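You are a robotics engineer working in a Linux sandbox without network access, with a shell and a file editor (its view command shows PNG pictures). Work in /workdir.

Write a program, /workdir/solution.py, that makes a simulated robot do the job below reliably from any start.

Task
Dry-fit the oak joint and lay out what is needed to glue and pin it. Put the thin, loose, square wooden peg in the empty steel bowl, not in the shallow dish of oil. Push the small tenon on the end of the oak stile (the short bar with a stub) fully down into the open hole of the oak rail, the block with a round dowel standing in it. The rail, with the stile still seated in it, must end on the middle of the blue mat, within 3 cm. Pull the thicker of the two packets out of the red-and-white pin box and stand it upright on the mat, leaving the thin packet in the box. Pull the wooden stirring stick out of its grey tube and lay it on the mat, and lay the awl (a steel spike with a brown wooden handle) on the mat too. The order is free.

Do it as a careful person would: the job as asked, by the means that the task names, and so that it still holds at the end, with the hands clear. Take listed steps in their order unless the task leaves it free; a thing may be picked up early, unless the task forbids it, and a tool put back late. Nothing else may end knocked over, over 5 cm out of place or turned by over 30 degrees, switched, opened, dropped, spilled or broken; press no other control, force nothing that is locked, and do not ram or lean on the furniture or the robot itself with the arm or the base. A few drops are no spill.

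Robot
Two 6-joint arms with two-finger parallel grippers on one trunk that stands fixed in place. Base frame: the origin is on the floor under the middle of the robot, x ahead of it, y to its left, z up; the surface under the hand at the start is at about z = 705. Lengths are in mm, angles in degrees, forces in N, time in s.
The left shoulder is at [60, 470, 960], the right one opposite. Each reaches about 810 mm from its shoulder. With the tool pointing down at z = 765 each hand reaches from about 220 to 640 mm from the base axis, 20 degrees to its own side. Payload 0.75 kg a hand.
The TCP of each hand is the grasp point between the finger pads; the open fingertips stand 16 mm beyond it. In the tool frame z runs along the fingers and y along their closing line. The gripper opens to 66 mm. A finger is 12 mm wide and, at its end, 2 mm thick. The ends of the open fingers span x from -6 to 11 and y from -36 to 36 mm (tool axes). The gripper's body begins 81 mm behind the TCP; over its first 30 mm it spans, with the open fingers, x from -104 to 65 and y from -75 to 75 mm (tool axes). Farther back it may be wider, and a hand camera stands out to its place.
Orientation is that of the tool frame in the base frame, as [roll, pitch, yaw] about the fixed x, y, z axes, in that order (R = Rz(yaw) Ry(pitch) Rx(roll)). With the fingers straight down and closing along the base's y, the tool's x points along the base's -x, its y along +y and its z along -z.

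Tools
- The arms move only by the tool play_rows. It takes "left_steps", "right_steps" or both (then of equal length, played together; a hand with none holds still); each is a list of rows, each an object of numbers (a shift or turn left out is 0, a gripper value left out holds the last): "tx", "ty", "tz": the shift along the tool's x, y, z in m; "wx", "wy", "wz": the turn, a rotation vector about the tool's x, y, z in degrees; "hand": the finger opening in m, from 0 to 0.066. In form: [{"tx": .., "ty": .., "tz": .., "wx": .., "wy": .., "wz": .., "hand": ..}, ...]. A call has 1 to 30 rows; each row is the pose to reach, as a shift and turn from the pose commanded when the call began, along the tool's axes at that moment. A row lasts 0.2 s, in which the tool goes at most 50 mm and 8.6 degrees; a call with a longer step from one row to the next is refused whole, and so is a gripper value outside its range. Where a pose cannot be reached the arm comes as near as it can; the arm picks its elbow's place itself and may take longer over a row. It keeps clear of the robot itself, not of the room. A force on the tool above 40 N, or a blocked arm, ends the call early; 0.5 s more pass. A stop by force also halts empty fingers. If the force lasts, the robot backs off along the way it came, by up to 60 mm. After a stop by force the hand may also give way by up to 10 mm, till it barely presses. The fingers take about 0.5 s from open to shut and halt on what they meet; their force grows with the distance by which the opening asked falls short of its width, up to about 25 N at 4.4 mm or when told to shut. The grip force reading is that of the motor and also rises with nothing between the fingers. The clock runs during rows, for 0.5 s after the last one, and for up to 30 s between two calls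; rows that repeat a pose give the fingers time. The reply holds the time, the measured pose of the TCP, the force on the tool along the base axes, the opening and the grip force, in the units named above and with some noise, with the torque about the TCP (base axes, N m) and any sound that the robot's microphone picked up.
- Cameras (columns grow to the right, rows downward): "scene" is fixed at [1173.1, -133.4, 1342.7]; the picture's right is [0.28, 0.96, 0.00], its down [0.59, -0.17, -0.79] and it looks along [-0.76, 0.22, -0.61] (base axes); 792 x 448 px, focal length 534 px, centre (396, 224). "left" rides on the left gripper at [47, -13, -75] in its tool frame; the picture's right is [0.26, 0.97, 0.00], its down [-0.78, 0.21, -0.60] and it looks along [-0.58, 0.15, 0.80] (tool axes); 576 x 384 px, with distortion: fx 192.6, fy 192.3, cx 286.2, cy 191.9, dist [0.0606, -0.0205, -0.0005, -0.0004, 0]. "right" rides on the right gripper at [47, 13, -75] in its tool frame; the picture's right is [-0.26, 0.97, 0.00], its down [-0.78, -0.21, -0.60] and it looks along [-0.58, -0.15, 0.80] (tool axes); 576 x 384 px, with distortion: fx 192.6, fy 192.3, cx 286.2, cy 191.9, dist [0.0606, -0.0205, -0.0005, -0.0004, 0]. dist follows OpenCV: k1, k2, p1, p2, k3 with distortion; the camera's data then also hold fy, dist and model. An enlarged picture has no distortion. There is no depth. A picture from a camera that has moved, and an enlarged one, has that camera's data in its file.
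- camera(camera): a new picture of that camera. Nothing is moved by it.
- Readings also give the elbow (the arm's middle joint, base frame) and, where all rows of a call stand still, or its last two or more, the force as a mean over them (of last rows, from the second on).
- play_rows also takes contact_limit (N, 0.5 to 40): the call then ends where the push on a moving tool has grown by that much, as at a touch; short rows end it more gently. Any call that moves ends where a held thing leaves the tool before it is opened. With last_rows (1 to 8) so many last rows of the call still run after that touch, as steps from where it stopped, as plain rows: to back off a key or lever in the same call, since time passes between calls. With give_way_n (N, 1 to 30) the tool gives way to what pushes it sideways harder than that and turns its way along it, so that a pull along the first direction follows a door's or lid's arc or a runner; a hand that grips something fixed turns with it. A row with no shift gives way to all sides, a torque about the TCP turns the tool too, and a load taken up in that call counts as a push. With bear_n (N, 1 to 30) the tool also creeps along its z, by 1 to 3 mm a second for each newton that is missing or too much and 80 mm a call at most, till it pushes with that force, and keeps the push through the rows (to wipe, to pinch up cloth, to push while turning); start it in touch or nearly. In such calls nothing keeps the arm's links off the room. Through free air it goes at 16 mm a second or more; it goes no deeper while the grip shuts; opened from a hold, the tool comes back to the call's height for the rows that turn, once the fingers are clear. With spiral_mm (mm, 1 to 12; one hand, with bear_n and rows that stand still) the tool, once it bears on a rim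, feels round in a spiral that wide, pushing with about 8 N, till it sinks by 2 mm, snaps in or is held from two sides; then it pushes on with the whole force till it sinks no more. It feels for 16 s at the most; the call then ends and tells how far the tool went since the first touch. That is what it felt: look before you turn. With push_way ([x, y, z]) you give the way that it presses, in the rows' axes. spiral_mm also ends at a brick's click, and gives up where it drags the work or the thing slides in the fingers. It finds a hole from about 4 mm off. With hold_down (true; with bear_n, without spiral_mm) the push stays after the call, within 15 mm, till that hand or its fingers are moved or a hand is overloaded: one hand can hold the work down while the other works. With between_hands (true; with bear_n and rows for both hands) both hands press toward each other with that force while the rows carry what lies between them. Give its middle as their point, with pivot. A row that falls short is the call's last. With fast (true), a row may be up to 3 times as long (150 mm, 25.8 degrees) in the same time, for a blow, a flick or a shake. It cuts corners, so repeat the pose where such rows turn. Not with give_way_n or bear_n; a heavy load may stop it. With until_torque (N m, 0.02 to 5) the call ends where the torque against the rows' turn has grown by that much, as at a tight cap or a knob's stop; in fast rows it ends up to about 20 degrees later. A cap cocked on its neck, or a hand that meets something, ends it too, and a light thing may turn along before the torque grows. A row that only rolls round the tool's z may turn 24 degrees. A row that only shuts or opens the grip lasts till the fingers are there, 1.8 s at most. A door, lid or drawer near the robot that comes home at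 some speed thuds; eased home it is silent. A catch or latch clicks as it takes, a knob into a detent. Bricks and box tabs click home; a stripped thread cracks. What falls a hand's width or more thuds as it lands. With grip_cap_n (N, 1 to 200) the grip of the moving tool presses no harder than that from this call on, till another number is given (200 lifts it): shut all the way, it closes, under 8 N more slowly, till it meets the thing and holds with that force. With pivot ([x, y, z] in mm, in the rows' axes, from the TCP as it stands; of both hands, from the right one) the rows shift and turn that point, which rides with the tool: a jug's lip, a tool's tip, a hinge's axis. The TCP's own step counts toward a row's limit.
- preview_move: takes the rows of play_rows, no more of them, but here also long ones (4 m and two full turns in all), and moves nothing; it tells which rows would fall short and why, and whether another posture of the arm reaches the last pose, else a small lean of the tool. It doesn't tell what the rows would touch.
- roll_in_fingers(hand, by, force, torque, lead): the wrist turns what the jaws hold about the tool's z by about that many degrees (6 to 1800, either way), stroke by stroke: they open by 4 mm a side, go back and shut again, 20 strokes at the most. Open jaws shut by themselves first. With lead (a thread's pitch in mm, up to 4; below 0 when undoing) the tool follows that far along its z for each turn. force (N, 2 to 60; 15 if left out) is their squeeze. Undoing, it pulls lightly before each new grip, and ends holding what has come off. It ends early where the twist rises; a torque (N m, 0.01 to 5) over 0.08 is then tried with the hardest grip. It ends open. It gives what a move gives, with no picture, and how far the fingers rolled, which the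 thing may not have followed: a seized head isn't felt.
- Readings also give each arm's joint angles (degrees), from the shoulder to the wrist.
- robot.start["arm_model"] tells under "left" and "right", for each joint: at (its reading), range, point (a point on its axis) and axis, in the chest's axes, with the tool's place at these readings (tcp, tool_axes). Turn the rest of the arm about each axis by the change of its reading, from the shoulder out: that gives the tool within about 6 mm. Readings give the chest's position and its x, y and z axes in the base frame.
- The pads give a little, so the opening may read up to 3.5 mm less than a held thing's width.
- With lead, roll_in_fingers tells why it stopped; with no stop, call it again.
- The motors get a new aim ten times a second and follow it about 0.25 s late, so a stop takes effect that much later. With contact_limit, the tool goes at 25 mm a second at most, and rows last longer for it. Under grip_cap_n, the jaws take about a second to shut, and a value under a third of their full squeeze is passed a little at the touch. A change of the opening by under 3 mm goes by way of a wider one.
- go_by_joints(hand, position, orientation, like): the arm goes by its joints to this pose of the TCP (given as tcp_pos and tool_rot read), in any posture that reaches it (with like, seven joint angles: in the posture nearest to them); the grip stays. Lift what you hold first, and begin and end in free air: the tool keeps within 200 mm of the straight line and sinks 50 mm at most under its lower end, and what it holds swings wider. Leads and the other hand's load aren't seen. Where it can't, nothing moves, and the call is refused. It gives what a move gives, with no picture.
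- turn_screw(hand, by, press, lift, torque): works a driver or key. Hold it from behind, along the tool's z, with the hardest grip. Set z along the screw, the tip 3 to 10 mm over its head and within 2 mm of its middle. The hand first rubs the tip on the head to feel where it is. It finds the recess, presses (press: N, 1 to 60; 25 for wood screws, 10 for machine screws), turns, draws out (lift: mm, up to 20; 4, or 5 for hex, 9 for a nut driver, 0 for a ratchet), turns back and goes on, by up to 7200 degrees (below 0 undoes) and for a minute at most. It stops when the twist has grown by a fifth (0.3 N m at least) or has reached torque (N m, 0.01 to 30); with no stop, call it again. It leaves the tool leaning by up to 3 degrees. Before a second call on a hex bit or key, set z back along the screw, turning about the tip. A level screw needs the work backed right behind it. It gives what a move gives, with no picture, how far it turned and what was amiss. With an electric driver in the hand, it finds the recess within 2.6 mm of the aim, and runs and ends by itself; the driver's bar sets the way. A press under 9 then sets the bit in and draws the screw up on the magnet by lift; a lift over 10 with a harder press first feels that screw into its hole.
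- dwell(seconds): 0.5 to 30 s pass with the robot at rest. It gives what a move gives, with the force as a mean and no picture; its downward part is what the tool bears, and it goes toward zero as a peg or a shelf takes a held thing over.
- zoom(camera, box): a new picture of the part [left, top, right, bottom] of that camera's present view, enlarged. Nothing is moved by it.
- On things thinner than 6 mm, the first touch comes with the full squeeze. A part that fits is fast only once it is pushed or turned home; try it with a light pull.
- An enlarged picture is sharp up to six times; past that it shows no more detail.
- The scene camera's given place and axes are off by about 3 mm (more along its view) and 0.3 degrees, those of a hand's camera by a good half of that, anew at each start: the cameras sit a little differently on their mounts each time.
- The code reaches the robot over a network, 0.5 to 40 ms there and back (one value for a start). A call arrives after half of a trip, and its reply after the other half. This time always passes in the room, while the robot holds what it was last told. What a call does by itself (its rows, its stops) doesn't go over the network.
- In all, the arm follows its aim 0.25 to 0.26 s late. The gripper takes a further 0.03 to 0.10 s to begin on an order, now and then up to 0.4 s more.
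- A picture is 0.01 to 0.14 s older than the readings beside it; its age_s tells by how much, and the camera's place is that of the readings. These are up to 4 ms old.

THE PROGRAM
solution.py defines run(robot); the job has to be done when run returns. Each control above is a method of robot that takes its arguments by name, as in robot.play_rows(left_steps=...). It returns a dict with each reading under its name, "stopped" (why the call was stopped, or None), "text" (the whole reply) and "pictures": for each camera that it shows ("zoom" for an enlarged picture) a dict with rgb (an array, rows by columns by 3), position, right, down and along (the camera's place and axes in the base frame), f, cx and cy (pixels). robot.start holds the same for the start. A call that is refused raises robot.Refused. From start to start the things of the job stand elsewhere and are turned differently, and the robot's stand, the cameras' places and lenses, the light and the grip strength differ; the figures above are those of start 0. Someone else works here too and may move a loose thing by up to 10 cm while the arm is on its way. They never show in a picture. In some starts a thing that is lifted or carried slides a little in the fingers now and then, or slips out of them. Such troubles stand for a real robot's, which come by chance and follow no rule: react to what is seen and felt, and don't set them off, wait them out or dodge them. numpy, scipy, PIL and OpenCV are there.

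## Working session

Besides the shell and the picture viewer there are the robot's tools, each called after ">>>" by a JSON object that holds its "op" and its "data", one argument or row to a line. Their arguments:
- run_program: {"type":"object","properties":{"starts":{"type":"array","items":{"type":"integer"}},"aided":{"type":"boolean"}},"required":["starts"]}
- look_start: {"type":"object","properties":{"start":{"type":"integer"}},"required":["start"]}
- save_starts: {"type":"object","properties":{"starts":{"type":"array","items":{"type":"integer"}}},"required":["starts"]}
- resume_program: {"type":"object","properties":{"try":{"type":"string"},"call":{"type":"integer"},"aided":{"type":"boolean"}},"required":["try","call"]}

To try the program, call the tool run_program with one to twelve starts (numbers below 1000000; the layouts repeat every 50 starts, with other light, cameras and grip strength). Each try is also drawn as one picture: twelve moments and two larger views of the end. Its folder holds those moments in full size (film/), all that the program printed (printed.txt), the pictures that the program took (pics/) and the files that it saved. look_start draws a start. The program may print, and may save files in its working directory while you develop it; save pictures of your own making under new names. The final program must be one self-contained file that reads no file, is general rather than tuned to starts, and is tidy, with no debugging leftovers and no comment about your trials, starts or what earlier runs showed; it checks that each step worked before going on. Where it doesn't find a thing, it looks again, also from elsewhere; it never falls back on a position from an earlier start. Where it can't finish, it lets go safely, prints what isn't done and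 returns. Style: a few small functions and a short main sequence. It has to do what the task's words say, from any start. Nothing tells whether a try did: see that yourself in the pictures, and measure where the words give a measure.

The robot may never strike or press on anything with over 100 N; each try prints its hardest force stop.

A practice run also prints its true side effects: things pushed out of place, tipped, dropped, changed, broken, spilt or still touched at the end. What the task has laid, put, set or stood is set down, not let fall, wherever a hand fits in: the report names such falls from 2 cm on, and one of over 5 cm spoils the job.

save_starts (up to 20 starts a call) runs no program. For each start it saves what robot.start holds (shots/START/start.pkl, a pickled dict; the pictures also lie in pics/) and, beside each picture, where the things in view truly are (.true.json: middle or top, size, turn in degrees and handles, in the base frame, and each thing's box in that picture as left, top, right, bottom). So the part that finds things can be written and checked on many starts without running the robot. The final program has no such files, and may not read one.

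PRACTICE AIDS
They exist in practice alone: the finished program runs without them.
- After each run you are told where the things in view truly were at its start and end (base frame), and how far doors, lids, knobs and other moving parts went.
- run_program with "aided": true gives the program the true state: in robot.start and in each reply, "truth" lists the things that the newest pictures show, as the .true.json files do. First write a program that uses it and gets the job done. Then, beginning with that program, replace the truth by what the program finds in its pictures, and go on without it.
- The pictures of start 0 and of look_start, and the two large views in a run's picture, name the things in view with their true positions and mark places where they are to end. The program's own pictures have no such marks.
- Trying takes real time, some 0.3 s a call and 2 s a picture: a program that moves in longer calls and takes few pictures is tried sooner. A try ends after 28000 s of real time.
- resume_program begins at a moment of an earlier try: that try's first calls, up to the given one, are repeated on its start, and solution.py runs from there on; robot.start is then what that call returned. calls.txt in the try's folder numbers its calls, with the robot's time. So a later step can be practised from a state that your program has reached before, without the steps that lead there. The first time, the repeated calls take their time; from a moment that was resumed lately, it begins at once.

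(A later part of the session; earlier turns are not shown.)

```bash
cd /workdir; cat src/s4*.py src/s5*.py
```

```text
# ---------------------------------------------------------------- moving an arm

ROW_KEYS = ("tx", "ty", "tz", "wx", "wy", "wz")
WIDE_OPEN, APPROACH = 66, 55
CRUISING_HEIGHT = TABLE + 150


def opening(width):
    return int(min(width + 16, WIDE_OPEN))


def leads(joints):
    """The joints stick, the more the farther the arm reaches: by how much an aim has to lead each, down and up."""
    upper, fore = np.sin(np.radians(np.cumsum(joints[1:3]) + [ELBOW_OFFSET, 0]))
    return np.array([[-0.17, -0.8 - 2.1 * upper - 0.65 * fore, -0.85, -0.12, -0.33, -0.12],
                     [0.17, 0.9 - 0.7 * upper - 0.8 * fore, 0.2, 0.12, 0.18, 0.12]])


class Arm:
    """Moves one arm along joint paths, making up for the friction in its joints."""

    def __init__(self, world, side):
        self.world, self.side, self.aim, self.width = world, side, None, 0
        self.home = tool_pose((150, 250, 1040), -70) if side == "left" else tool_pose((150, -250, 1040), 70)

    @property
    def joints(self):
        return self.world.joints[self.side]

    @property
    def pose(self):
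        return self.world.pose(self.side)

    def reset_aim(self):
        """Command the present pose outright, so that the next rows start from a known aim."""
        tool = self.world.tool[self.side]
        angles = Rotation.from_matrix(tool[:3, :3]).as_euler("xyz", degrees=True)
        self.aim = self.joints
        self.world.read(self.world.robot.go_by_joints(
            hand=self.side, position=tool[:3, 3].tolist(), orientation=angles.tolist()))

    def play(self, aims, gap=None, **options):
        """Command the joint angles, a row for each."""
        for first in range(0, len(aims), 20):
            batch = np.clip(aims[first:first + 20], -JOINT_STOP, JOINT_STOP)
            steps = between(forward(self.side, self.aim), forward(self.side, batch)) / [1000, 1000, 1000, 1, 1, 1]
            rows = [dict(zip(ROW_KEYS, step), **({} if gap is None else {"hand": gap / 1000})) for step in steps.tolist()]
            reply = self.world.robot.play_rows(**{self.side + "_steps": rows}, **options)
            self.world.read(reply)
            self.aim = batch[-1]
            if reply["stopped"] or "out of reach" in reply["text"]:
                self.reset_aim()
            if reply["stopped"]:
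                raise Setback(f"the {self.side} arm was stopped: {reply['stopped']}")

    def subdivide(self, path, pace):
        """Fill in a joint path, so that the tool goes at most pace mm and 6 degrees in a step."""
        dense = []
        for a, b in zip(path, path[1:]):
            poses = forward(self.side, np.linspace(a, b, 9))
            steps = between(poses[:-1], poses[1:]) * 8
            count = max(norm(steps[:, :3], axis=1).max() / pace, norm(steps[:, 3:], axis=1).max() / 6, abs(b - a).max() / 8)
            dense += list(np.linspace(a, b, int(count) + 2)[1:])
        return dense

    def follow(self, path, pace, gap=None):
        """Move the joints through the path, with each aim leading its joint by the friction."""
        here, lead, aims = self.joints, self.aim - self.joints, [self.aim]
        for joints in self.subdivide([here, *path], pace):
            (low, high), fading = leads(joints), np.exp(-abs(joints - here) / 10)
            low, high = low + np.minimum(lead - low, 0) * fading, high + np.maximum(lead - high, 0) * fading
            here, lead = joints, np.clip(lead + [3, 8, 3, 3, 3, 3] * (joints - here), low, high)
            aims.append(joints + lead)
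        self.play(self.subdivide(aims, 45), gap)

    def slide(self, pose, pace=10, gap=None):
        """Move the hand in a straight line."""
        step = between(self.pose, pose)
        shares = np.linspace(0, 1, int(norm(step) / pace) + 2)[1:, None]
        self.follow(self.world.readings_for(self.side, self.pose @ twist(shares * step)), 2 * pace, gap)

    def settle(self, pose, tolerance=1.2, rounds=4, gap=None):
        """Correct the aim until the readings put the hand at the pose."""
        for _ in range(rounds):
            if norm(between(self.pose, pose)) > tolerance:
                self.follow([self.world.readings_for(self.side, pose)], 10, gap)

    def slopes(self, point):
        """How far a point that rides with the hand moves for a degree of waist, shoulder and elbow."""
        moved = self.world.hand_at(self.side, self.joints + 0.01 * np.eye(6)[:3]) @ inv(self.pose)
        return (apply(moved, point[None])[:, 0] - point).T * 100

    def nudge(self, degrees, rows=1):
        """Change the aims of waist, shoulder and elbow alone, so that the wrist stays stuck where it is."""
        self.play(np.linspace(self.aim, self.aim + np.r_[degrees, 0, 0, 0], rows + 1)[1:])

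    def fingers(self, gap):
        self.play([self.aim] * 3, gap)
        return self.world.gap[self.side]

    def let_go(self, width):
        """Open the fingers and draw back."""
        self.fingers(opening(width))
        self.slide(self.pose @ shift(z=-APPROACH))
        self.fingers(WIDE_OPEN)

    def back_off(self):
        """Get clear of the things after a setback: upward with a load, else along the fingers."""
        self.has_lost()
        if self.pose[2, 3] < CRUISING_HEIGHT:
            self.slide(shift(z=40) @ self.pose if self.world.held(self.side) else self.pose @ shift(z=-40))

    def has_lost(self):
        """Tell whether the held thing has left the fingers, and forget its place if so."""
        name = self.world.held(self.side)
        if name and self.world.gap[self.side] < self.width - min(self.width / 2, 7):
            self.world.forget(name)
            return True
        return False

    def travel(self, pose, gap=None):
        """Take the hand to the pose, over the top of what stands on the bench."""
        goal, room = self.world.readings_for(self.side, pose), Room(self.world, self.side)
        if leeway(goal) < -5:
            raise Setback(f"the {self.side} arm doesn't reach its goal")
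        best = max(self.routes(goal, room), key=lambda route: room.along(self.subdivide(route, 25)))
        if room.along(self.subdivide(best, 25)) < -3:
            raise Setback(f"the {self.side} arm has no free way")
        self.follow(best[1:], 30, gap)

    def routes(self, goal, room):
        """Joint paths from here to the goal, the more direct ones first."""
        start, end = forward(self.side, self.joints), forward(self.side, goal)
        if norm(between(start, end) * [1, 1, 1, 2, 2, 2]) < 100:
            yield [self.joints, goal]
        for height, inward in product(CRUISING_HEIGHT + span(0, 140, 70), (0, 0.5, -0.5)):
            tops = []
            for pose in (start, end):
                rise, toward = max(height - room.lowest(pose), 0), (shoulder(self.side) - pose[:3, 3])[:2]
                tops.append(backward(self.side, shift(*toward / norm(toward) * inward * rise, rise) @ pose))
            if leeway(np.array(tops)).min() > min(0, leeway(self.joints), leeway(goal)) - 1:
                yield [self.joints, *tops, goal]
        yield [self.joints, goal]

    def park(self):
        if norm(between(self.pose, self.home)) > 60:
            self.travel(self.home)
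            self.reset_aim()


class Room:
    """What one hand, and the thing in it, has to keep clear of."""

    def __init__(self, world, side):
        self.world, self.side = world, side
        carried = [name for name in world.things if world.holder(name) == side]
        self.load = [(hand_shape(round(world.gap[side])), np.eye(4))]
        self.load += [(SHAPES[name], inv(world.pose(side)) @ world.pose(name)) for name in carried]
        others = world.bodies("mat", *carried) + world.arm_bodies(SIDES[side == "left"]) + [(BEAM, BEAM_POSE)]
        self.points = np.vstack([apply(pose, shape.points[::2]) for shape, pose in others])

    def lowest(self, hand):
        return min(apply(hand @ pose, shape.corners)[:, 2].min() for shape, pose in self.load)

    def clearance(self, joints):
        hand = self.world.hand_at(self.side, joints)
        bodies = [(shape, hand @ pose) for shape, pose in self.load] + [(LINK, links(self.side, joints)[1])]
        return min(self.lowest(hand) - TABLE, *(shape.distance(apply(inv(pose), self.points)) for shape, pose in bodies))

    def along(self, path):
        """The least clearance on a path, up to an ample 25 mm; less is needed near its ends."""
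        ends = np.minimum(np.arange(len(path)) + 1, np.arange(len(path))[::-1])
        rooms = np.array([self.clearance(joints) for joints in path])
        return np.minimum(rooms + np.maximum(20 - 5 * ends, 0) * (rooms > 0), 25).min()


# ---------------------------------------------------------------- choosing grips and places

NEVER = 1e6
STRAINED_ELBOW = 51  # stretched farther with the heavy packet, the arm's friction reads like a collision
# For each thing: (points to grip, turns that put the closing line along y and the hand over z,
# width there, how far the fingertips go past the point, extra cost).
HOLDS = {
    "peg": [([(x, 0, 0) for x in (0, -10, 10)], turn("x", span(0, 270, 90)), 10, (2,), 0)],
    "rail": [([(x, 0, 6) for x in (0, -10, 10)], [np.eye(4)], 60, (16, 10), 0),
             ([(40, 0, 45)], [turn("z", 90)], 10, (12,), 30)],
    "stile": [([(x, 0, 0) for x in (-12, -25, -38)], turn("x", [0, 180]), 40, (11, 7), 0),
              ([(x, 0, 0) for x in (-12, -25, -38)], turn("x", [90, 270]), 30, (15, 7), 0)],
    "packet": [([(x, 0, 36) for x in span(-36, 36, 6)], [np.eye(4)], 44, (5,), 0),
               ([(x, 0, 25) for x in span(-24, 24, 12)], [np.eye(4)], 44, (12,), 0)],
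    "stick": [([(x, 0, 0) for x in (0, -30, 30, -55, 55, -75, 75)], turn("x", [0, 180]), 16, (9, 5, 2), 0)],
    "awl": [([(x, 0, 0) for x in (-35, -45)], turn("x", span(-30, 30, 7.5)), 37, (13, 9, 6), 0),
            ([(7, 0, 0)], turn("x", span(-48, 48, 8)), 15, (9, 6, 4), 6),
            ([(x, 0, 0) for x in (22, 45)], turn("x", span(-45, 45, 7.5)), 5, (7, 4), 12)],
}
HEAVY = ("rail", "packet")


@lru_cache(maxsize=None)
def grips(name):
    """The ways to grip a thing, as arrays: the tool's pose in its axes, its width, and a cost."""
    found, lever = [], 0.15 if name in HEAVY else 0.03
    for points, turns, width, depths, extra in HOLDS[name]:
        for point, axes, yaw, lean, depth in product(points, turns, (0, 180), span(-60, 60, 7.5), depths):
            past = (depth - 7 * abs(np.sin(np.radians(lean)))) / np.cos(np.radians(lean))
            pose = shift(*point) @ axes @ tool_pose((0, 0, 0), yaw, lean) @ shift(-4, 0, past - 17)
            room = hand_shape(WIDE_OPEN + 4).distance(apply(inv(pose), SHAPES[name].points[::3]))
            if room > 3:
                found.append((pose, width, extra + lever * abs(point[0] - BALANCE[name]) + 7 * (1 - depth / depths[0])))
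    return [np.array(column) for column in zip(*found)]


def squeeze_cost(room, ample, grace=0):
    """Nothing for ample room, more as it gets tight, and NEVER for a touch deeper than the grace."""
    return np.where(room + grace < 0.5, NEVER, 5 * np.maximum(1 - room / ample, 0) ** 2 + 4 * np.maximum(-room, 0))


def posture_cost(world, side, poses, width, grace=0):
    """How awkward the tool poses are for an arm; NEVER if out of reach or too near the bench or the robot."""
    joints = world.readings_for(side, poses)
    room = leeway(joints)
    cost = np.where(room + grace < 2, NEVER, 20 / (np.maximum(room, 0) + 2) + 6 * np.maximum(-room, 0))
    cost += 6 * (1 + poses[..., 2, 2]) + (joints[..., 3] / 90) ** 2 + (joints[..., 5] / 120) ** 2
    shape, chosen = hand_shape(opening(width)), cost < NEVER
    points = np.vstack([shape.corners, shape.edge[::3]])
    x, z = (poses[chosen][:, axis] @ np.c_[points, np.ones(len(points))].T for axis in (0, 2))
    cost[chosen] += squeeze_cost(np.maximum(x - 170, abs(z - 813) - 20).min(1) - 12, 20, 2 * grace)
    cost[chosen] += squeeze_cost(z[:, points[:, 2] < 0].min(1) - TABLE - 10, 15, 2 * grace)
    cost[chosen] += squeeze_cost(z.min(1) - world.height(poses[chosen][:, :3, 3]), 1, grace)
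    return cost


def crowding(clouds, pose, width, grace=0):
    """How tight it is for the hand among the point clouds, on its way in and as the fingers close."""
    poses, shape = inv(pose @ shift(z=np.array([0, -20, -APPROACH]))), hand_shape(opening(width), opening(width) - width)
    near = [cloud for cloud in clouds if norm(cloud[::20] - pose[:3, 3], axis=1).min() < 260]
    return sum(squeeze_cost(shape.distance(apply(poses, cloud).reshape(-1, 3)), 10, grace) for cloud in near)


def clouds(world, *without):
    """Points on each of the other things that stand on the bench."""
    return [apply(pose, shape.points[::2]) for shape, pose in world.bodies("mat", *without, *filter(world.holder, SHAPES))]


def cheapest(costs, extra, count=1, limit=2000):
    """The (total, index) pairs with the least sum of a known cost and a slowly computed extra one."""
    best = []
    for index in np.argsort(costs)[:limit]:
        if costs[index] >= (best[-1][0] if len(best) == count else NEVER):
            break
        best = sorted(best + [(costs[index] + extra(index), index)])[:count]
    return [pair for pair in best if pair[0] < NEVER]


def shuffled(costs, whim):
    """The costs with some chance in them once whim is above zero, so that a second try differs from the first."""
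    return costs + np.random.default_rng(whim).random(len(costs)) * 3 * min(whim, 3)


def spaced(world, name, poses, ample):
    """The poses that leave room between a thing and the others, and what they cost."""
    others = cKDTree(np.vstack(clouds(world, name, *world.riders(name)))[:, :2])
    outline = np.vstack([SHAPES[name].corners[::4], SHAPES[name].skin[:40]])
    room = others.query(apply(poses, outline)[..., :2], distance_upper_bound=60)[0].min(1)
    if room.max() <= 8:
        raise Setback(f"there is no room for the {name}")
    return poses[room > 8], squeeze_cost(room[room > 8], ample) + squeeze_cost(room[room > 8] - 7.5, 12)


def mat_margin(world, name, poses):
    """How far inside the mat's edges a thing would lie."""
    corners = apply(inv(world.pose("mat")) @ poses, SHAPES[name].corners)
    return ([160, 100] - abs(corners[..., :2])).min((-1, -2))


def seating_cost(world, rails):
    """For each pose of the rail, how hard it would be to bring the stile there, directly or by a stopover."""
    holds, widths, costs = grips("stile")
    some = (holds[:, 0, 2] > 0.4) & (widths == 40) & (costs < 0.5)
    best = np.full(len(rails), 100.0)
    for side in SIDES if "stile" in world.things and world.carrier("stile") != "rail" else ():
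        picks = posture_cost(world, side, world.pose("stile") @ holds[some], 40)
        picks = np.minimum(picks, np.where(holds[some, 0, 2] < 0.65, 20, NEVER))
        seats = posture_cost(world, side, chain(rails, SEATS, holds[some]), 40, -3).reshape(len(rails), -1, len(picks))
        best = np.minimum(best, (seats + picks).min((1, 2)))
    return best


def goals(world, name):
    """The poses in which a thing may end, and what they cost."""
    yaws = turn("z", span(0, 345, 15))
    if name == "stile":
        return world.pose("rail") @ SEATS, np.zeros(len(SEATS))
    if name == "peg":
        poses = chain(shift(*world.pose("bowl")[:2, 3], TABLE + 9), yaws, resting(name))
        return poses, np.zeros(len(poses))
    top = shift(*world.pose("mat")[:2, 3], TABLE + 4) @ turn("z", heading(world.pose("mat")))
    if name == "rail":
        poses, costs = spaced(world, name, chain(top, grid((-8, 0, 8), (-8, 0, 8)), yaws, resting(name)), 35)
        return poses, costs + 0.3 * norm((poses - top)[:, :2, 3], axis=1) + seating_cost(world, poses)
    # The stick is as long as the mat is deep; it goes along the edge, to leave room for the awl.
    overhang, inward_cost, drops = (10, 0.07, span(0, 8, 4)) if name == "stick" else (0, 0.025, np.zeros(1))
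    poses = chain(top, grid(span(-135, 135, 9), span(-80, 80, 10)), yaws)
    poses, costs = spaced(world, name, poses[mat_margin(world, name, poses) + overhang > 4], 35)
    costs += 2 * squeeze_cost(mat_margin(world, name, poses) + overhang + 4, 20)
    costs += inward_cost * (160 - norm((poses - top)[:, :2, 3], axis=1))
    rests = chain(shift(z=drops), resting(name))
    return chain(poses, rests), (costs[:, None] + np.repeat(drops / 4, len(resting(name)))).ravel()


def sample(count, most):
    return np.random.default_rng(0).permutation(count)[:most]


def free_places(world, name):
    """Places on the bench, seen to be bare, where a thing would have room; and what they cost."""
    places = chain(grid(span(290, 530, 30), span(-300, 150, 30), TABLE), turn("z", span(0, 330, 30)))
    places, costs = spaced(world, name, places, 60)
    footprint = apply(places, block(*np.ptp(SHAPES[name].corners, axis=0) + 50))[..., :2]
    bare = cKDTree(BENCH_POINTS[world.bare, :2]).query(footprint)[0].max(1) < 14
    chosen = np.flatnonzero(bare)[np.argsort(costs[bare])[:500]]
    return places[chosen], costs[chosen]


def onward_cost(world, name, poses):
    """What it would cost to take a thing from each of the poses to its goal."""
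    (ends, end_costs), (holds, widths, hold_costs) = goals(world, name), grips(name)
    some, tried, onward = sample(len(ends), 200), sample(len(holds), 400), np.full(len(poses), 200.0)
    for side in SIDES:
        last = posture_cost(world, side, ends[some, None] @ holds[tried], widths.max()) + end_costs[some, None]
        last = last.min(0, initial=NEVER) + hold_costs[tried]
        best = np.argsort(last)[:min(60, (last < NEVER).sum())]
        if len(best):
            first = posture_cost(world, side, poses[:, None] @ holds[tried[best]], widths.max())
            onward = np.minimum(onward, (first + last[best]).min(1))
    return onward


def stopovers(world, name):
    """The poses in which a thing may be laid on the bench in between, and what they cost."""
    (places, costs), rests = free_places(world, name), resting(name)
    costs, kinds = np.outer(costs, np.ones(len(rests))), rests[:1] if name == "awl" else rests
    with suppress(Setback):
        costs += onward_cost(world, name, chain(places, kinds)).reshape(-1, len(kinds))
    return chain(places, rests), costs.ravel()


def placing(world, side, name, holds, widths, hold_costs, ends, end_costs, grace=0):
    """The cheapest pair of a grip and an end pose, as (cost, index of the grip, end pose); or None."""
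    some = sample(len(ends), 150000 // len(holds))
    hands = ends[some, None] @ holds
    costs = posture_cost(world, side, hands, max(widths), grace) + end_costs[some, None] + hold_costs
    if name == "packet":
        costs += squeeze_cost(world.readings_for(side, hands)[..., 2] - STRAINED_ELBOW, 10, grace)
    others, hands = clouds(world, name, *world.riders(name)), hands.reshape(-1, 4, 4)
    for cost, index in cheapest(costs.ravel(), lambda k: crowding(others, hands[k], widths[k % len(holds)], grace)):
        return cost, index % len(holds), ends[some[index // len(holds)]]


def picking(world, side, name, grace=0, whim=0):
    """The best grips that an arm can take on a thing where it is, as (cost, index) pairs."""
    holds, widths, costs = grips(name)
    hands, others = world.pose(name) @ holds, clouds(world, name)
    for width in np.unique(widths):
        no_way_in = posture_cost(world, side, hands @ shift(z=-APPROACH), width, 2.5 * grace) >= NEVER
        costs = costs + np.where(widths == width, posture_cost(world, side, hands, width, grace) + NEVER * no_way_in, 0)
    return cheapest(shuffled(costs, whim), lambda k: crowding(others, hands[k], widths[k], grace), 100, 500)


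def choices(graces, urgent):
    """The pairs of a grace and a kind of place, to try in turn; when urgent, any goal comes before a stopover."""
    return sorted(product(graces, (goals, stopovers)), key=lambda pair: urgent and pair[1] is stopovers)


def choose_grip(world, name, whim=0, urgent=False):
    """The arm, the grip, the thing's width there and the grace needed, to take it to its goal or a stopover."""
    holds, widths, _ = grips(name)
    for grace, targets in choices((0, 2, 4), urgent):
        ends, plans = targets(world, name), []
        for side in SIDES:
            picks = picking(world, side, name, grace, whim)
            if picks:
                costs, chosen = (np.array(column) for column in zip(*picks))
                plan = placing(world, side, name, holds[chosen], widths[chosen], costs, *ends, grace)
                plans += [(plan[0], side, chosen[plan[1]])] if plan else []
        if plans:
            _, side, index = min(plans)
            return side, holds[index], widths[index], grace
    raise Setback(f"no arm can take the {name}")


def choose_place(world, side, name, width, whim=0, urgent=False):
    """Where to set down the held thing, whether that is its goal, and the grace needed."""
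    hold = inv(world.pose(name)) @ world.pose(side)
    for grace, targets in choices((1, 3), urgent):
        ends, costs = targets(world, name)
        plan = placing(world, side, name, hold[None], [width], 0, ends, shuffled(costs, whim), grace)
        if plan:
            return plan[2], targets is goals, grace
    raise Setback(f"there is no place to set down the {name}")


def choose_spare_place(world, side, name, width):
    """A pose of the hand that lays the held thing on the bench, if need be swivelling it in the fingers."""
    swivels = span(-60, 60, 10)
    holds = inv(world.pose(name)) @ world.pose(side) @ shift(4, 0, 10) @ turn("y", swivels) @ shift(-4, 0, -10)
    plan = placing(world, side, name, holds, [width] * len(holds), abs(swivels), *stopovers(world, name), 3)
    if not plan:
        raise Setback(f"there is no place to put the {name} aside")
    return plan[2] @ holds[plan[1]]


def come_to_rest(world, name, pose):
    """Where a thing will lie that is let go at the pose."""
    if name in ("stick", "awl"):
        return shift(*pose[:2, 3], world.height(pose[None, :3, 3])[0]) @ turn("z", heading(pose)) @ resting(name)[0]
    return pose
```

```bash
cd /workdir; cat src/s6*.py; cat dev/hooks.py dev/mk.py dev/health.py
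```

```text
# ---------------------------------------------------------------- the work

JOINERY, SUPPLIES = ("peg", "rail", "stile"), ("packet", "stick", "awl")
ORDER = JOINERY + SUPPLIES
DESTINATION = {"peg": "bowl", "stile": "rail"}
LIFT = {"packet": 100, "stick": 135}
BENCH_PARTS = [block(330, 380, 130, (x, y, TABLE + 55)) for x in (370, 640) for y in (-170, 190)]
LOOKOUTS = [("right", (290, -150, 1020)), ("left", (380, 170, 1030)), ("left", (540, 290, 1000)),
            ("right", (480, -220, 960)), ("right", (300, -60, 930)), ("left", (440, 120, 960))]
ATTEMPTS, ROUNDS, PECKS = 4, 3, 8


class Worker:
    """Looks for the things and moves them with both arms."""

    def __init__(self, robot):
        self.world, self.unseen = World(robot), set()
        self.setbacks, self.stops = {name: [] for name in ORDER}, dict.fromkeys(ORDER, 0)
        self.mishaps = Setback, robot.Refused, ValueError
        self.arms = {side: Arm(self.world, side) for side in SIDES}
        for arm in self.arms.values():
            arm.reset_aim()

    def arm(self, side):
        """One arm to work with, after the other has got out of its way."""
        self.arms[SIDES[side == "left"]].park()
        return self.arms[side]

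    def park(self):
        for arm in self.arms.values():
            arm.park()

    def survey(self, lookouts=0, names=()):
        """Look over the bench, from ever more places, until all things are known; check the named ones closely."""
        world, views = self.world, []
        self.park()
        for stage, (side, point) in enumerate([(None, None), *LOOKOUTS]):
            if side is None:
                views += world.look(*(("scene", part) for part in BENCH_PARTS))
            elif not world.held(side):
                self.arm(side).travel(tool_pose(point), WIDE_OPEN)
                views += world.look((side, None), (side, block(200, 300, 1, (point[0] + 60, point[1], TABLE))))
            world.review(views, names)
            for name in world.missing():
                world.find(name, views, SURE if stage < lookouts else FOUND, any_slant=stage == len(LOOKOUTS))
            if stage >= lookouts and self.unseen.issuperset(world.missing()):
                break
        self.unseen = set(world.missing())

    def look_anew(self, name):
        """Doubt all that is believed, and search for the thing from scratch unless it is in a hand."""
        if not self.world.holder(name):
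            self.world.forget(name)
        self.survey(2, SHAPES)

    def need(self, *names):
        """Search for what has got lost; these things must be known."""
        self.unseen -= set(names)
        if not self.unseen.issuperset(self.world.missing()):
            self.survey()
        self.world.expect(*names)

    def watch(self, arm, names, wide=False):
        """Look closely at things, and see that they are where they are believed to be."""
        world, points = self.world, self.world.surroundings(*names)
        world.review(world.look(*[(arm.side, None)] * wide, ("scene", points), (arm.side, points)), names)
        world.expect(*names)

    def confirm(self, arm, name, hand, width, grace):
        """See that a planned pose of the hand is still within reach and free."""
        if max(posture_cost(self.world, arm.side, hand[None], width, grace + 2.5)[0],
               crowding(clouds(self.world, name), hand, width, grace + 2.5)) >= NEVER:
            raise Setback(f"the hand no longer fits at the {name}")

    def mood(self, name):
        """How much to vary the choices for a thing, and whether it has had enough stopovers."""
        return len(self.setbacks[name]), self.stops[name] > 1

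    def take_hold(self, name):
        """Grip a thing where it is, and tell the arm that holds it."""
        world = self.world
        if name != "peg" and name in JOINERY and world.carrier("peg") == "rail":
            raise Setback("the peg still lies on the rail")
        side, hold, width, grace = choose_grip(world, name, *self.mood(name))
        arm, planned = self.arm(side), world.pose(name) @ hold

        def aim(wide):
            self.watch(arm, [name], wide)
            if norm(between(planned, world.pose(name) @ hold) * [1, 1, 1, 2, 2, 2]) > 25:
                raise Setback(f"the {name} has moved")
            self.confirm(arm, name, world.pose(name) @ hold, width, grace)
            return world.pose(name) @ hold

        arm.travel(planned @ shift(z=-APPROACH), WIDE_OPEN)
        arm.slide(aim(True) @ shift(z=-28))
        hand = aim(False)
        arm.settle(hand @ shift(z=-28), gap=opening(width))
        self.grasp(arm, name, hand, width)
        world.put(name, arm.pose @ twist(between(arm.pose, hand) * [1, 0, 1, 0, 1, 0]) @ inv(hold), IN_FINGERS, side)
        arm.width = width
        return arm

    def pick_up(self, name):
        arm, axis = self.take_hold(name), self.world.pose(name)[:3, 0]
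        way = axis * np.sign(axis[2]) if abs(axis[2]) > 0.9 else np.array([0, 0, 1])
        arm.slide(shift(*way * LIFT.get(name, 50)) @ arm.pose)
        self.check_hold(arm, name)

    def grasp(self, arm, name, hand, width):
        """Shut the fingers on a thing, a little higher up if they catch something beside it too."""
        for rise in (0, 2.5, 5):
            arm.slide(shift(z=rise) @ hand, 5, opening(width))
            arm.settle(shift(z=rise) @ hand, 1.8)
            if norm(between(arm.pose, hand)[:3]) > 10:
                break
            gap = arm.fingers(0)
            if width - min(width / 2, 7) < gap < width + 0.8:
                return
            arm.fingers(opening(width))
            if gap < width:
                break
        arm.let_go(width)
        raise Setback(f"the fingers missed the {name}")

    def check_hold(self, arm, name):
        """Make sure that the thing is still in the fingers, and see how it sits there."""
        if arm.has_lost():
            raise Setback(f"the {name} has slipped out of the fingers")
        self.watch(arm, [name])

    def hand_for(self, arm, name, pose, height=0):
        """The pose of the hand that holds the thing so high over the pose."""
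        return shift(z=height) @ pose @ inv(self.world.pose(name)) @ arm.pose

    def set_down(self, name):
        world, arm = self.world, self.arm(self.world.holder(name))
        pose, final, grace = choose_place(world, arm.side, name, arm.width, *self.mood(name))
        base = DESTINATION.get(name, "mat")
        seating, planned = final and name == "stile", world.pose(base)
        arm.travel(self.hand_for(arm, name, pose, APPROACH))
        self.check_hold(arm, name)
        self.watch(arm, [base] if final else [name], wide=True)
        if final:
            moved = world.pose(base) @ inv(planned) if seating else shift(*(world.pose(base) - planned)[:2, 3])
            if norm((moved @ pose - pose)[:3, 3]) > 15:
                raise Setback(f"the {base} has moved")
            pose = moved @ pose
        self.confirm(arm, name, self.hand_for(arm, name, pose), arm.width, grace)
        if seating:
            self.insert(arm, inv(world.pose(base)) @ pose)
            self.push_home(arm)
        else:
            arm.slide(self.hand_for(arm, name, pose, 14))
            self.check_hold(arm, name)
            arm.slide(self.hand_for(arm, name, pose, -1), 4)
            self.stops[name] += not final
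            nest = (LEANING, base) if final and name == "peg" else ()
            self.release(arm, name, come_to_rest(world, name, pose), *nest)

    def release(self, arm, name, *whereabouts):
        """Let go of a thing, and see how it has come to lie."""
        self.world.put(name, *whereabouts)
        arm.let_go(arm.width)
        self.watch(arm, [name])

    def push_home(self, arm):
        """Push the held stile, whose tenon is in the mortise, down on to the rail, and let go."""
        world = self.world
        seat = min(SEATS, key=lambda seat: norm(between(world.pose("rail") @ seat, world.pose("stile"))))
        arm.slide(self.hand_for(arm, "stile", world.pose("rail") @ seat, -4), 4)
        self.watch(arm, ["stile", "rail"])
        seat = world.pose("rail") @ seat
        self.release(arm, "stile", shift(z=max((world.pose("stile") - seat)[2, 3], 0)) @ seat, IN_MORTISE, "rail")

    def insert(self, arm, seat):
        """Feed the tenon into the mortise by sight, trying again if it lands on the rim."""
        world = self.world

        def hand(height):
            return self.hand_for(arm, "stile", world.pose("rail") @ seat, height)

        for miss in range(PECKS):
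            arm.slide(hand(TENON_LENGTH + 22))
            self.watch(arm, ["stile", "rail"])
            above = world.readings_for(arm.side, hand(TENON_LENGTH)) - [0, 0.9, 0, 0, 0, 0]
            arm.follow([above], 5)
            self.watch(arm, ["stile", "rail"])
            entered = self.peck(arm, 0.3 * miss * np.array([np.cos(2.4 * miss), np.sin(2.4 * miss), 0]))
            world.put("rail", world.pose("rail"))
            if entered:
                return
        arm.slide(hand(TENON_LENGTH + 22))
        raise Setback("the tenon doesn't go into the mortise")

    def peck(self, arm, aside):
        """Line the tenon up with waist and elbow, lower it with the shoulder, and tell whether it went in."""
        def tip():
            return (self.world.pose("stile") @ shift(TENON_TIP))[:3, 3]

        mouth = (self.world.pose("rail") @ MORTISE)[:3, 3] + aside
        if norm(mouth - tip()) > 20:
            raise Setback("the tenon isn't over the mortise")
        for _ in range(30):
            slopes = arm.slopes(tip())
            way = mouth - tip()
            if norm(way - slopes[:, 1] * way[2] / slopes[2, 1]) < 0.5 or way[2] > -1:
                break
            arm.nudge(np.clip(0.7 * np.linalg.solve(slopes, way), -0.12, 0.12) * [1, 0, 1])
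        arm.nudge([0, (way[2] - 2) / slopes[2, 1], 0], 6)
        arm.nudge(np.linalg.solve(slopes, [0, 0, -8]), 4)
        return tip()[2] < mouth[2] - 4.5

    def done(self, name):
        world = self.world
        base = DESTINATION.get(name, "mat")
        if name not in world.things or base not in world.things or world.holder(name):
            return False
        pose = inv(world.pose(base)) @ world.pose(name)
        if name == "peg":
            return norm(pose[:2, 3]) < 35 and pose[2, 3] < 10
        if name == "stile":
            return pose[2, 0] < -0.98 and norm(pose[:2, 3] - MORTISE[:2, 3]) < 5 and pose[2, 3] < SEATS[0, 2, 3] + 2
        if name == "rail":
            return norm(pose[:2, 3]) < 22
        lowest = apply(pose, SHAPES[name].corners)[:, 2].min()
        level = pose[2, 2] > 0.98 if name == "packet" else abs(pose[2, 0]) < 0.15
        return mat_margin(world, name, world.pose(name)) > -12 and lowest < 8 and level

    def undone(self):
        return [name for name in ORDER if not self.done(name)]

    def put_aside(self, arm):
        """Lay what the hand holds on a free part of the bench."""
        name = self.world.held(arm.side)
        if name:
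            hand = choose_spare_place(self.world, arm.side, name, arm.width)
            self.arm(arm.side).travel(shift(z=LIFT.get(name, APPROACH)) @ hand)
            arm.slide(hand, 5)
            self.world.forget(name)
            arm.let_go(arm.width)

    def failure(self, step, *arguments):
        """Try a step. If it fails, get the hands clear and tell why."""
        try:
            step(*arguments)
            return None
        except self.mishaps as mishap:
            for arm in self.arms.values():
                with suppress(*self.mishaps):
                    arm.back_off()
            return mishap

    def move(self, name):
        """Take a thing one step toward its goal."""
        self.need(name, DESTINATION.get(name, "mat"))
        if self.world.holder(name):
            self.set_down(name)
        elif self.done(name):
            return
        elif name == "stile" and self.world.carrier(name) == "rail":
            self.push_home(self.take_hold(name))
        else:
            self.pick_up(name)

    def bring(self, name):
        """Take a thing to its goal, trying again after each setback; end with empty hands and tell whether it is there."""
        setbacks = self.setbacks[name]
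        limit = len(setbacks) + ATTEMPTS
        for _ in range(4 * ATTEMPTS):
            if not self.done(name) and len(setbacks) < limit and (mishap := self.failure(self.move, name)):
                setbacks.append(str(mishap))
                if len(setbacks) % 2 == 0:
                    self.failure(self.look_anew, name)
        for arm, _ in product(self.arms.values(), range(ATTEMPTS)):
            self.failure(self.put_aside, arm)
        return self.done(name)


def run(robot):
    worker = Worker(robot)
    worker.failure(worker.survey, 2, SHAPES)
    for rounds_left in reversed(range(ROUNDS)):
        for name in (*JOINERY, "rail", *SUPPLIES):
            if not worker.bring(name) and name in JOINERY and rounds_left:
                break
        if not worker.failure(worker.survey, 0, ORDER) and not worker.undone():
            break
    worker.failure(worker.park)
    for name in worker.undone():
        print(f"Not done: the {name} is not in its place", *worker.setbacks[name][-1:], sep="; ")


# ================= dev hooks
import time as _time, pickle as _pickle, traceback as _tb
np.set_printoptions(precision=1,suppress=True,linewidth=200)
#COMMON
class _Rec:
    def __init__(s,r): s.r=r; s.start=r.start; s.Refused=r.Refused; s.n=0; s.log=[]; s.truth={}; s.t=0; s.last=r.start; s.fresh={}; s.seen={}
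    def __getattr__(s,k):
        def f(**kw):
            r=getattr(s.r,k)(**kw); s.n+=1
            if 'left_tcp_pos' in r: s.t=r.get('time',s.t); s.last=r
            s.fresh=truth_poses(r['truth']) if r.get('truth') else {}
            s.truth.update(s.fresh); s.seen[s.n]=s.fresh
            s.log.append((s.n,k,kw if k!='play_rows' else {a:(b[-1] if isinstance(b,list) else b) for a,b in kw.items()},{a:b if a!='pictures' else {c:dict(p,rgb=cv2.imencode('.png',p['rgb'])[1]) for c,p in b.items()} for a,b in r.items()}))
            return r
        return f
def _wrap(cls,name,after):
    old=getattr(cls,name) if cls else globals()[name]
    def new(*a,**k):
        t=_time.process_time(); r=old(*a,**k); after(r,_time.process_time()-t,*a,**k); return r
    setattr(cls,name,new) if cls else globals().__setitem__(name,new)
_F=[]
def _p(*a):
    if not _F: _F.append(open('dbg.txt','w'))
    _print(f'[{_R.n} {_R.t:.0f}s]',*a,file=_F[0],flush=True)
_print=print
def print(*a):
    _p('PRINT',*a)
    if str(a[0]).startswith(('Not','calls','Trace')): _print(*a)
def _err(w,n):
    T=_R.fresh.get(n)
    if T is None or n not in w.things: return ''
    return str((w.pose(n)-T)[:3,3])
def _look(vs,t,w,*shots):
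  for k,v in enumerate(vs):
    cam=v.camera; _R.fresh=_R.seen[_R.n-len(vs)+1+k]; _p('look',_R.n-len(vs)+1+k,cam,f'f{v.focal[0]:.0f} {t:.1f}s',' '.join(f'{n[:5]}:{a:.2f}/{b:.2f}{_err(w,n)}' for n,(a,b) in v.support.items() if b>.15))
    cv2.imwrite(f'o{_R.n-len(vs)+1+k:03d}_{cam}.jpg',draw(v,w,False)[...,::-1],[1,88])
  _R.fresh={a:b for k in range(len(vs)) for a,b in _R.seen[_R.n-len(vs)+1+k].items()}
_wrap(World,'look',_look)
_wrap(None,'best_pose',lambda r,t,n,*a:_p('  best',n,f'{r[0]:.2f}',r[1][:3,3],f'{heading(r[1]):.0f} {t:.1f}s',(r[1]-_R.truth[n])[:3,3] if n in _R.truth else ''))
_wrap(World,'track',lambda r,t,w,n,vs:_p('  track',n,'%.2f/%.2f'%w.check(n,vs),w.pose(n)[:3,3],_err(w,n),'inhand '+str(between(np.eye(4),inv(w.pose(n))@w.pose(w.holder(n)))) if w.holder(n) else '',f'{t:.1f}s'))
def _lean(T): return f'{T[:3,3]} lean {np.degrees(np.arccos(-T[2,2])):.0f} toward {np.degrees(np.arctan2(T[1,2],T[0,2])):.0f} x {heading(T):.0f}'
_wrap(None,'choose_grip',lambda r,t,w,n,*k:_p('GRIP',n,r[0],'w',r[2],'grace',r[3],_lean(w.pose(n)@r[1]),'q',w.readings_for(r[0],w.pose(n)@r[1]),'site',r[1][:3,3],f'{t:.1f}s'))
_wrap(None,'choose_place',lambda r,t,w,s,n,g,*k:_p('PLACE',n,r[1],r[2],r[0][:3,3],f'{heading(r[0]):.0f}','hand',_lean(r[0]@inv(w.pose(n))@w.pose(s)),f'{t:.1f}s'))
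def _mv(tag):
    def f(r,t,a,pose,*x,**k): _p('   ',tag,a.side,'miss',(a.pose-pose)[:3,3],between(a.pose,pose)[3:],'at',a.pose[:3,3],'lead',a.aim-a.joints,'F',_R.last[a.side+'_contact_force'],f'{t:.1f}s' if t>.5 else '')
    return f
for _n in('travel','slide','settle'): _wrap(Arm,_n,_mv(_n))
_wrap(Arm,'fingers',lambda r,t,a,g:_p('    fingers',g,'->',r))
def _ng(r,t,a,d,n=1):
    w=a.world; tip=(w.pose('stile')@shift(TENON_TIP))[:3,3]; way=(w.pose('rail')@MORTISE)[:3,3]-tip; s=a.slopes(tip)
    _p('      nudge',np.round(d,2).tolist(),'way',way,'cross',(way-s[:,1]*way[2]/s[2,1])[:2],'lead',(a.aim-a.joints)[:3].round(2).tolist(),'F',_R.last[a.side+'_contact_force'])
_wrap(Arm,'nudge',_ng)
_wrap(Worker,'peck',lambda r,t,*a:_p('PECK',r))
def _snap(w,tag):
    d={k:v for k,v in w.__dict__.items() if k not in('robot','first','latest')}; _pickle.dump(d,open(f'w{_R.n:03d}_{tag}.pkl','wb'))
_cg,_cp=choose_grip,choose_place
def choose_grip(w,n,*k): _snap(w,'g'+n); return _cg(w,n,*k)
def choose_place(w,s,n,g,*k): _snap(w,'p'+n); return _cp(w,s,n,g,*k)
_run=run
def run(robot):
    global _R
    _R=_Rec(robot); t=_time.process_time()
    try: _run(_R)
    except Exception: print(_tb.format_exc())
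    _pickle.dump(_R.log,open('log.pkl','wb')); _pickle.dump(robot.start,open('start.pkl','wb'))
    print('calls',_R.n,'sim',_R.t,'cpu',round(_time.process_time()-t))
_al=World.align
def _align(w,v,d,e):
    c=w.covariance.trace(); p=v.pose.copy(); t=_time.process_time(); r=_al(w,v,d,e); t=_time.process_time()-t
    _p('  ALIGN',v.camera,between(p,v.pose),'wide' if d.any() else '','DOUBTED' if w.covariance.trace()>c+1 else '',f'{e:.2f}->{r:.2f} {t:.1f}s'); return r
World.align=_align
_fl=Worker.failure
def _failure(s,step,*a):
    def st(*a):
        try: step(*a)
        except s.mishaps as e: _p('PRINT',e,'' if isinstance(e,Setback) else _tb.format_exc()); raise
    return _fl(s,st,*a)
Worker.failure=_failure
import glob,sys
src=''.join(open(f).read() for f in sorted(glob.glob('/workdir/src/s[0-9]_*.py')))
if 'final' not in sys.argv:
    src+=open('/workdir/dev/hooks.py').read().replace('#COMMON',open('/workdir/dev/common.py').read())
    for a in sys.argv[1:]: src+='\n'+(open(a).read() if a.endswith('.py') else a)+'\n'
open('/workdir/solution.py','w').write(src)
compile(src,'s','exec'); print(src.count('\n'),'lines')
import sys,re,glob,numpy as np
for d in sorted(sum((glob.glob(f'/workdir/runs/{p}*') for p in sys.argv[1:]),[])):
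    L=open(d+'/dbg.txt').read().splitlines(); ref=np.zeros(3); bad={}; notes=[]; pk=''; low={}
    for l in L:
        m=re.match(r'\[(\d+) ',l)
        if not m: continue
        n=int(m[1])
        if ' look ' in l:
            E={a:(float(s),float(sh),np.array(e.split(),float)) for a,s,sh,e in re.findall(r'(\w+) ?:([\d.]+)/([\d.]+)\[([^\]]*)\]',l)}
            if 'mat' in E and E['mat'][0]>.7: ref=E['mat'][2]
            for a,(s,sh,e) in E.items():
                k=np.linalg.norm(e-ref)
                if k>7: bad.setdefault(a,[]).append((n,round(k)))
        elif 'PRINT' in l and 'calls' not in l: notes.append(f'{n}:'+l.split('PRINT ')[1].replace('the ','')[:75])
        elif 'PECK' in l: pk+='+' if 'True' in l else '-'
        elif 'DOUBTED' in l: notes.append(f'{n}:DOUBT')
        elif 'PLACE' in l and 'False' in l: low[l.split()[3]]=1
    print(d.split('/')[-1],'peck',pk,'stop',list(low),{a:f'{v[0][0]}-{v[-1][0]}x{len(v)} max{max(k for _,k in v)}' for a,v in bad.items()},'|',' | '.join(notes))
```

```bash
cd /workdir/dev; python3 mk.py
```

```text
1670 lines
```

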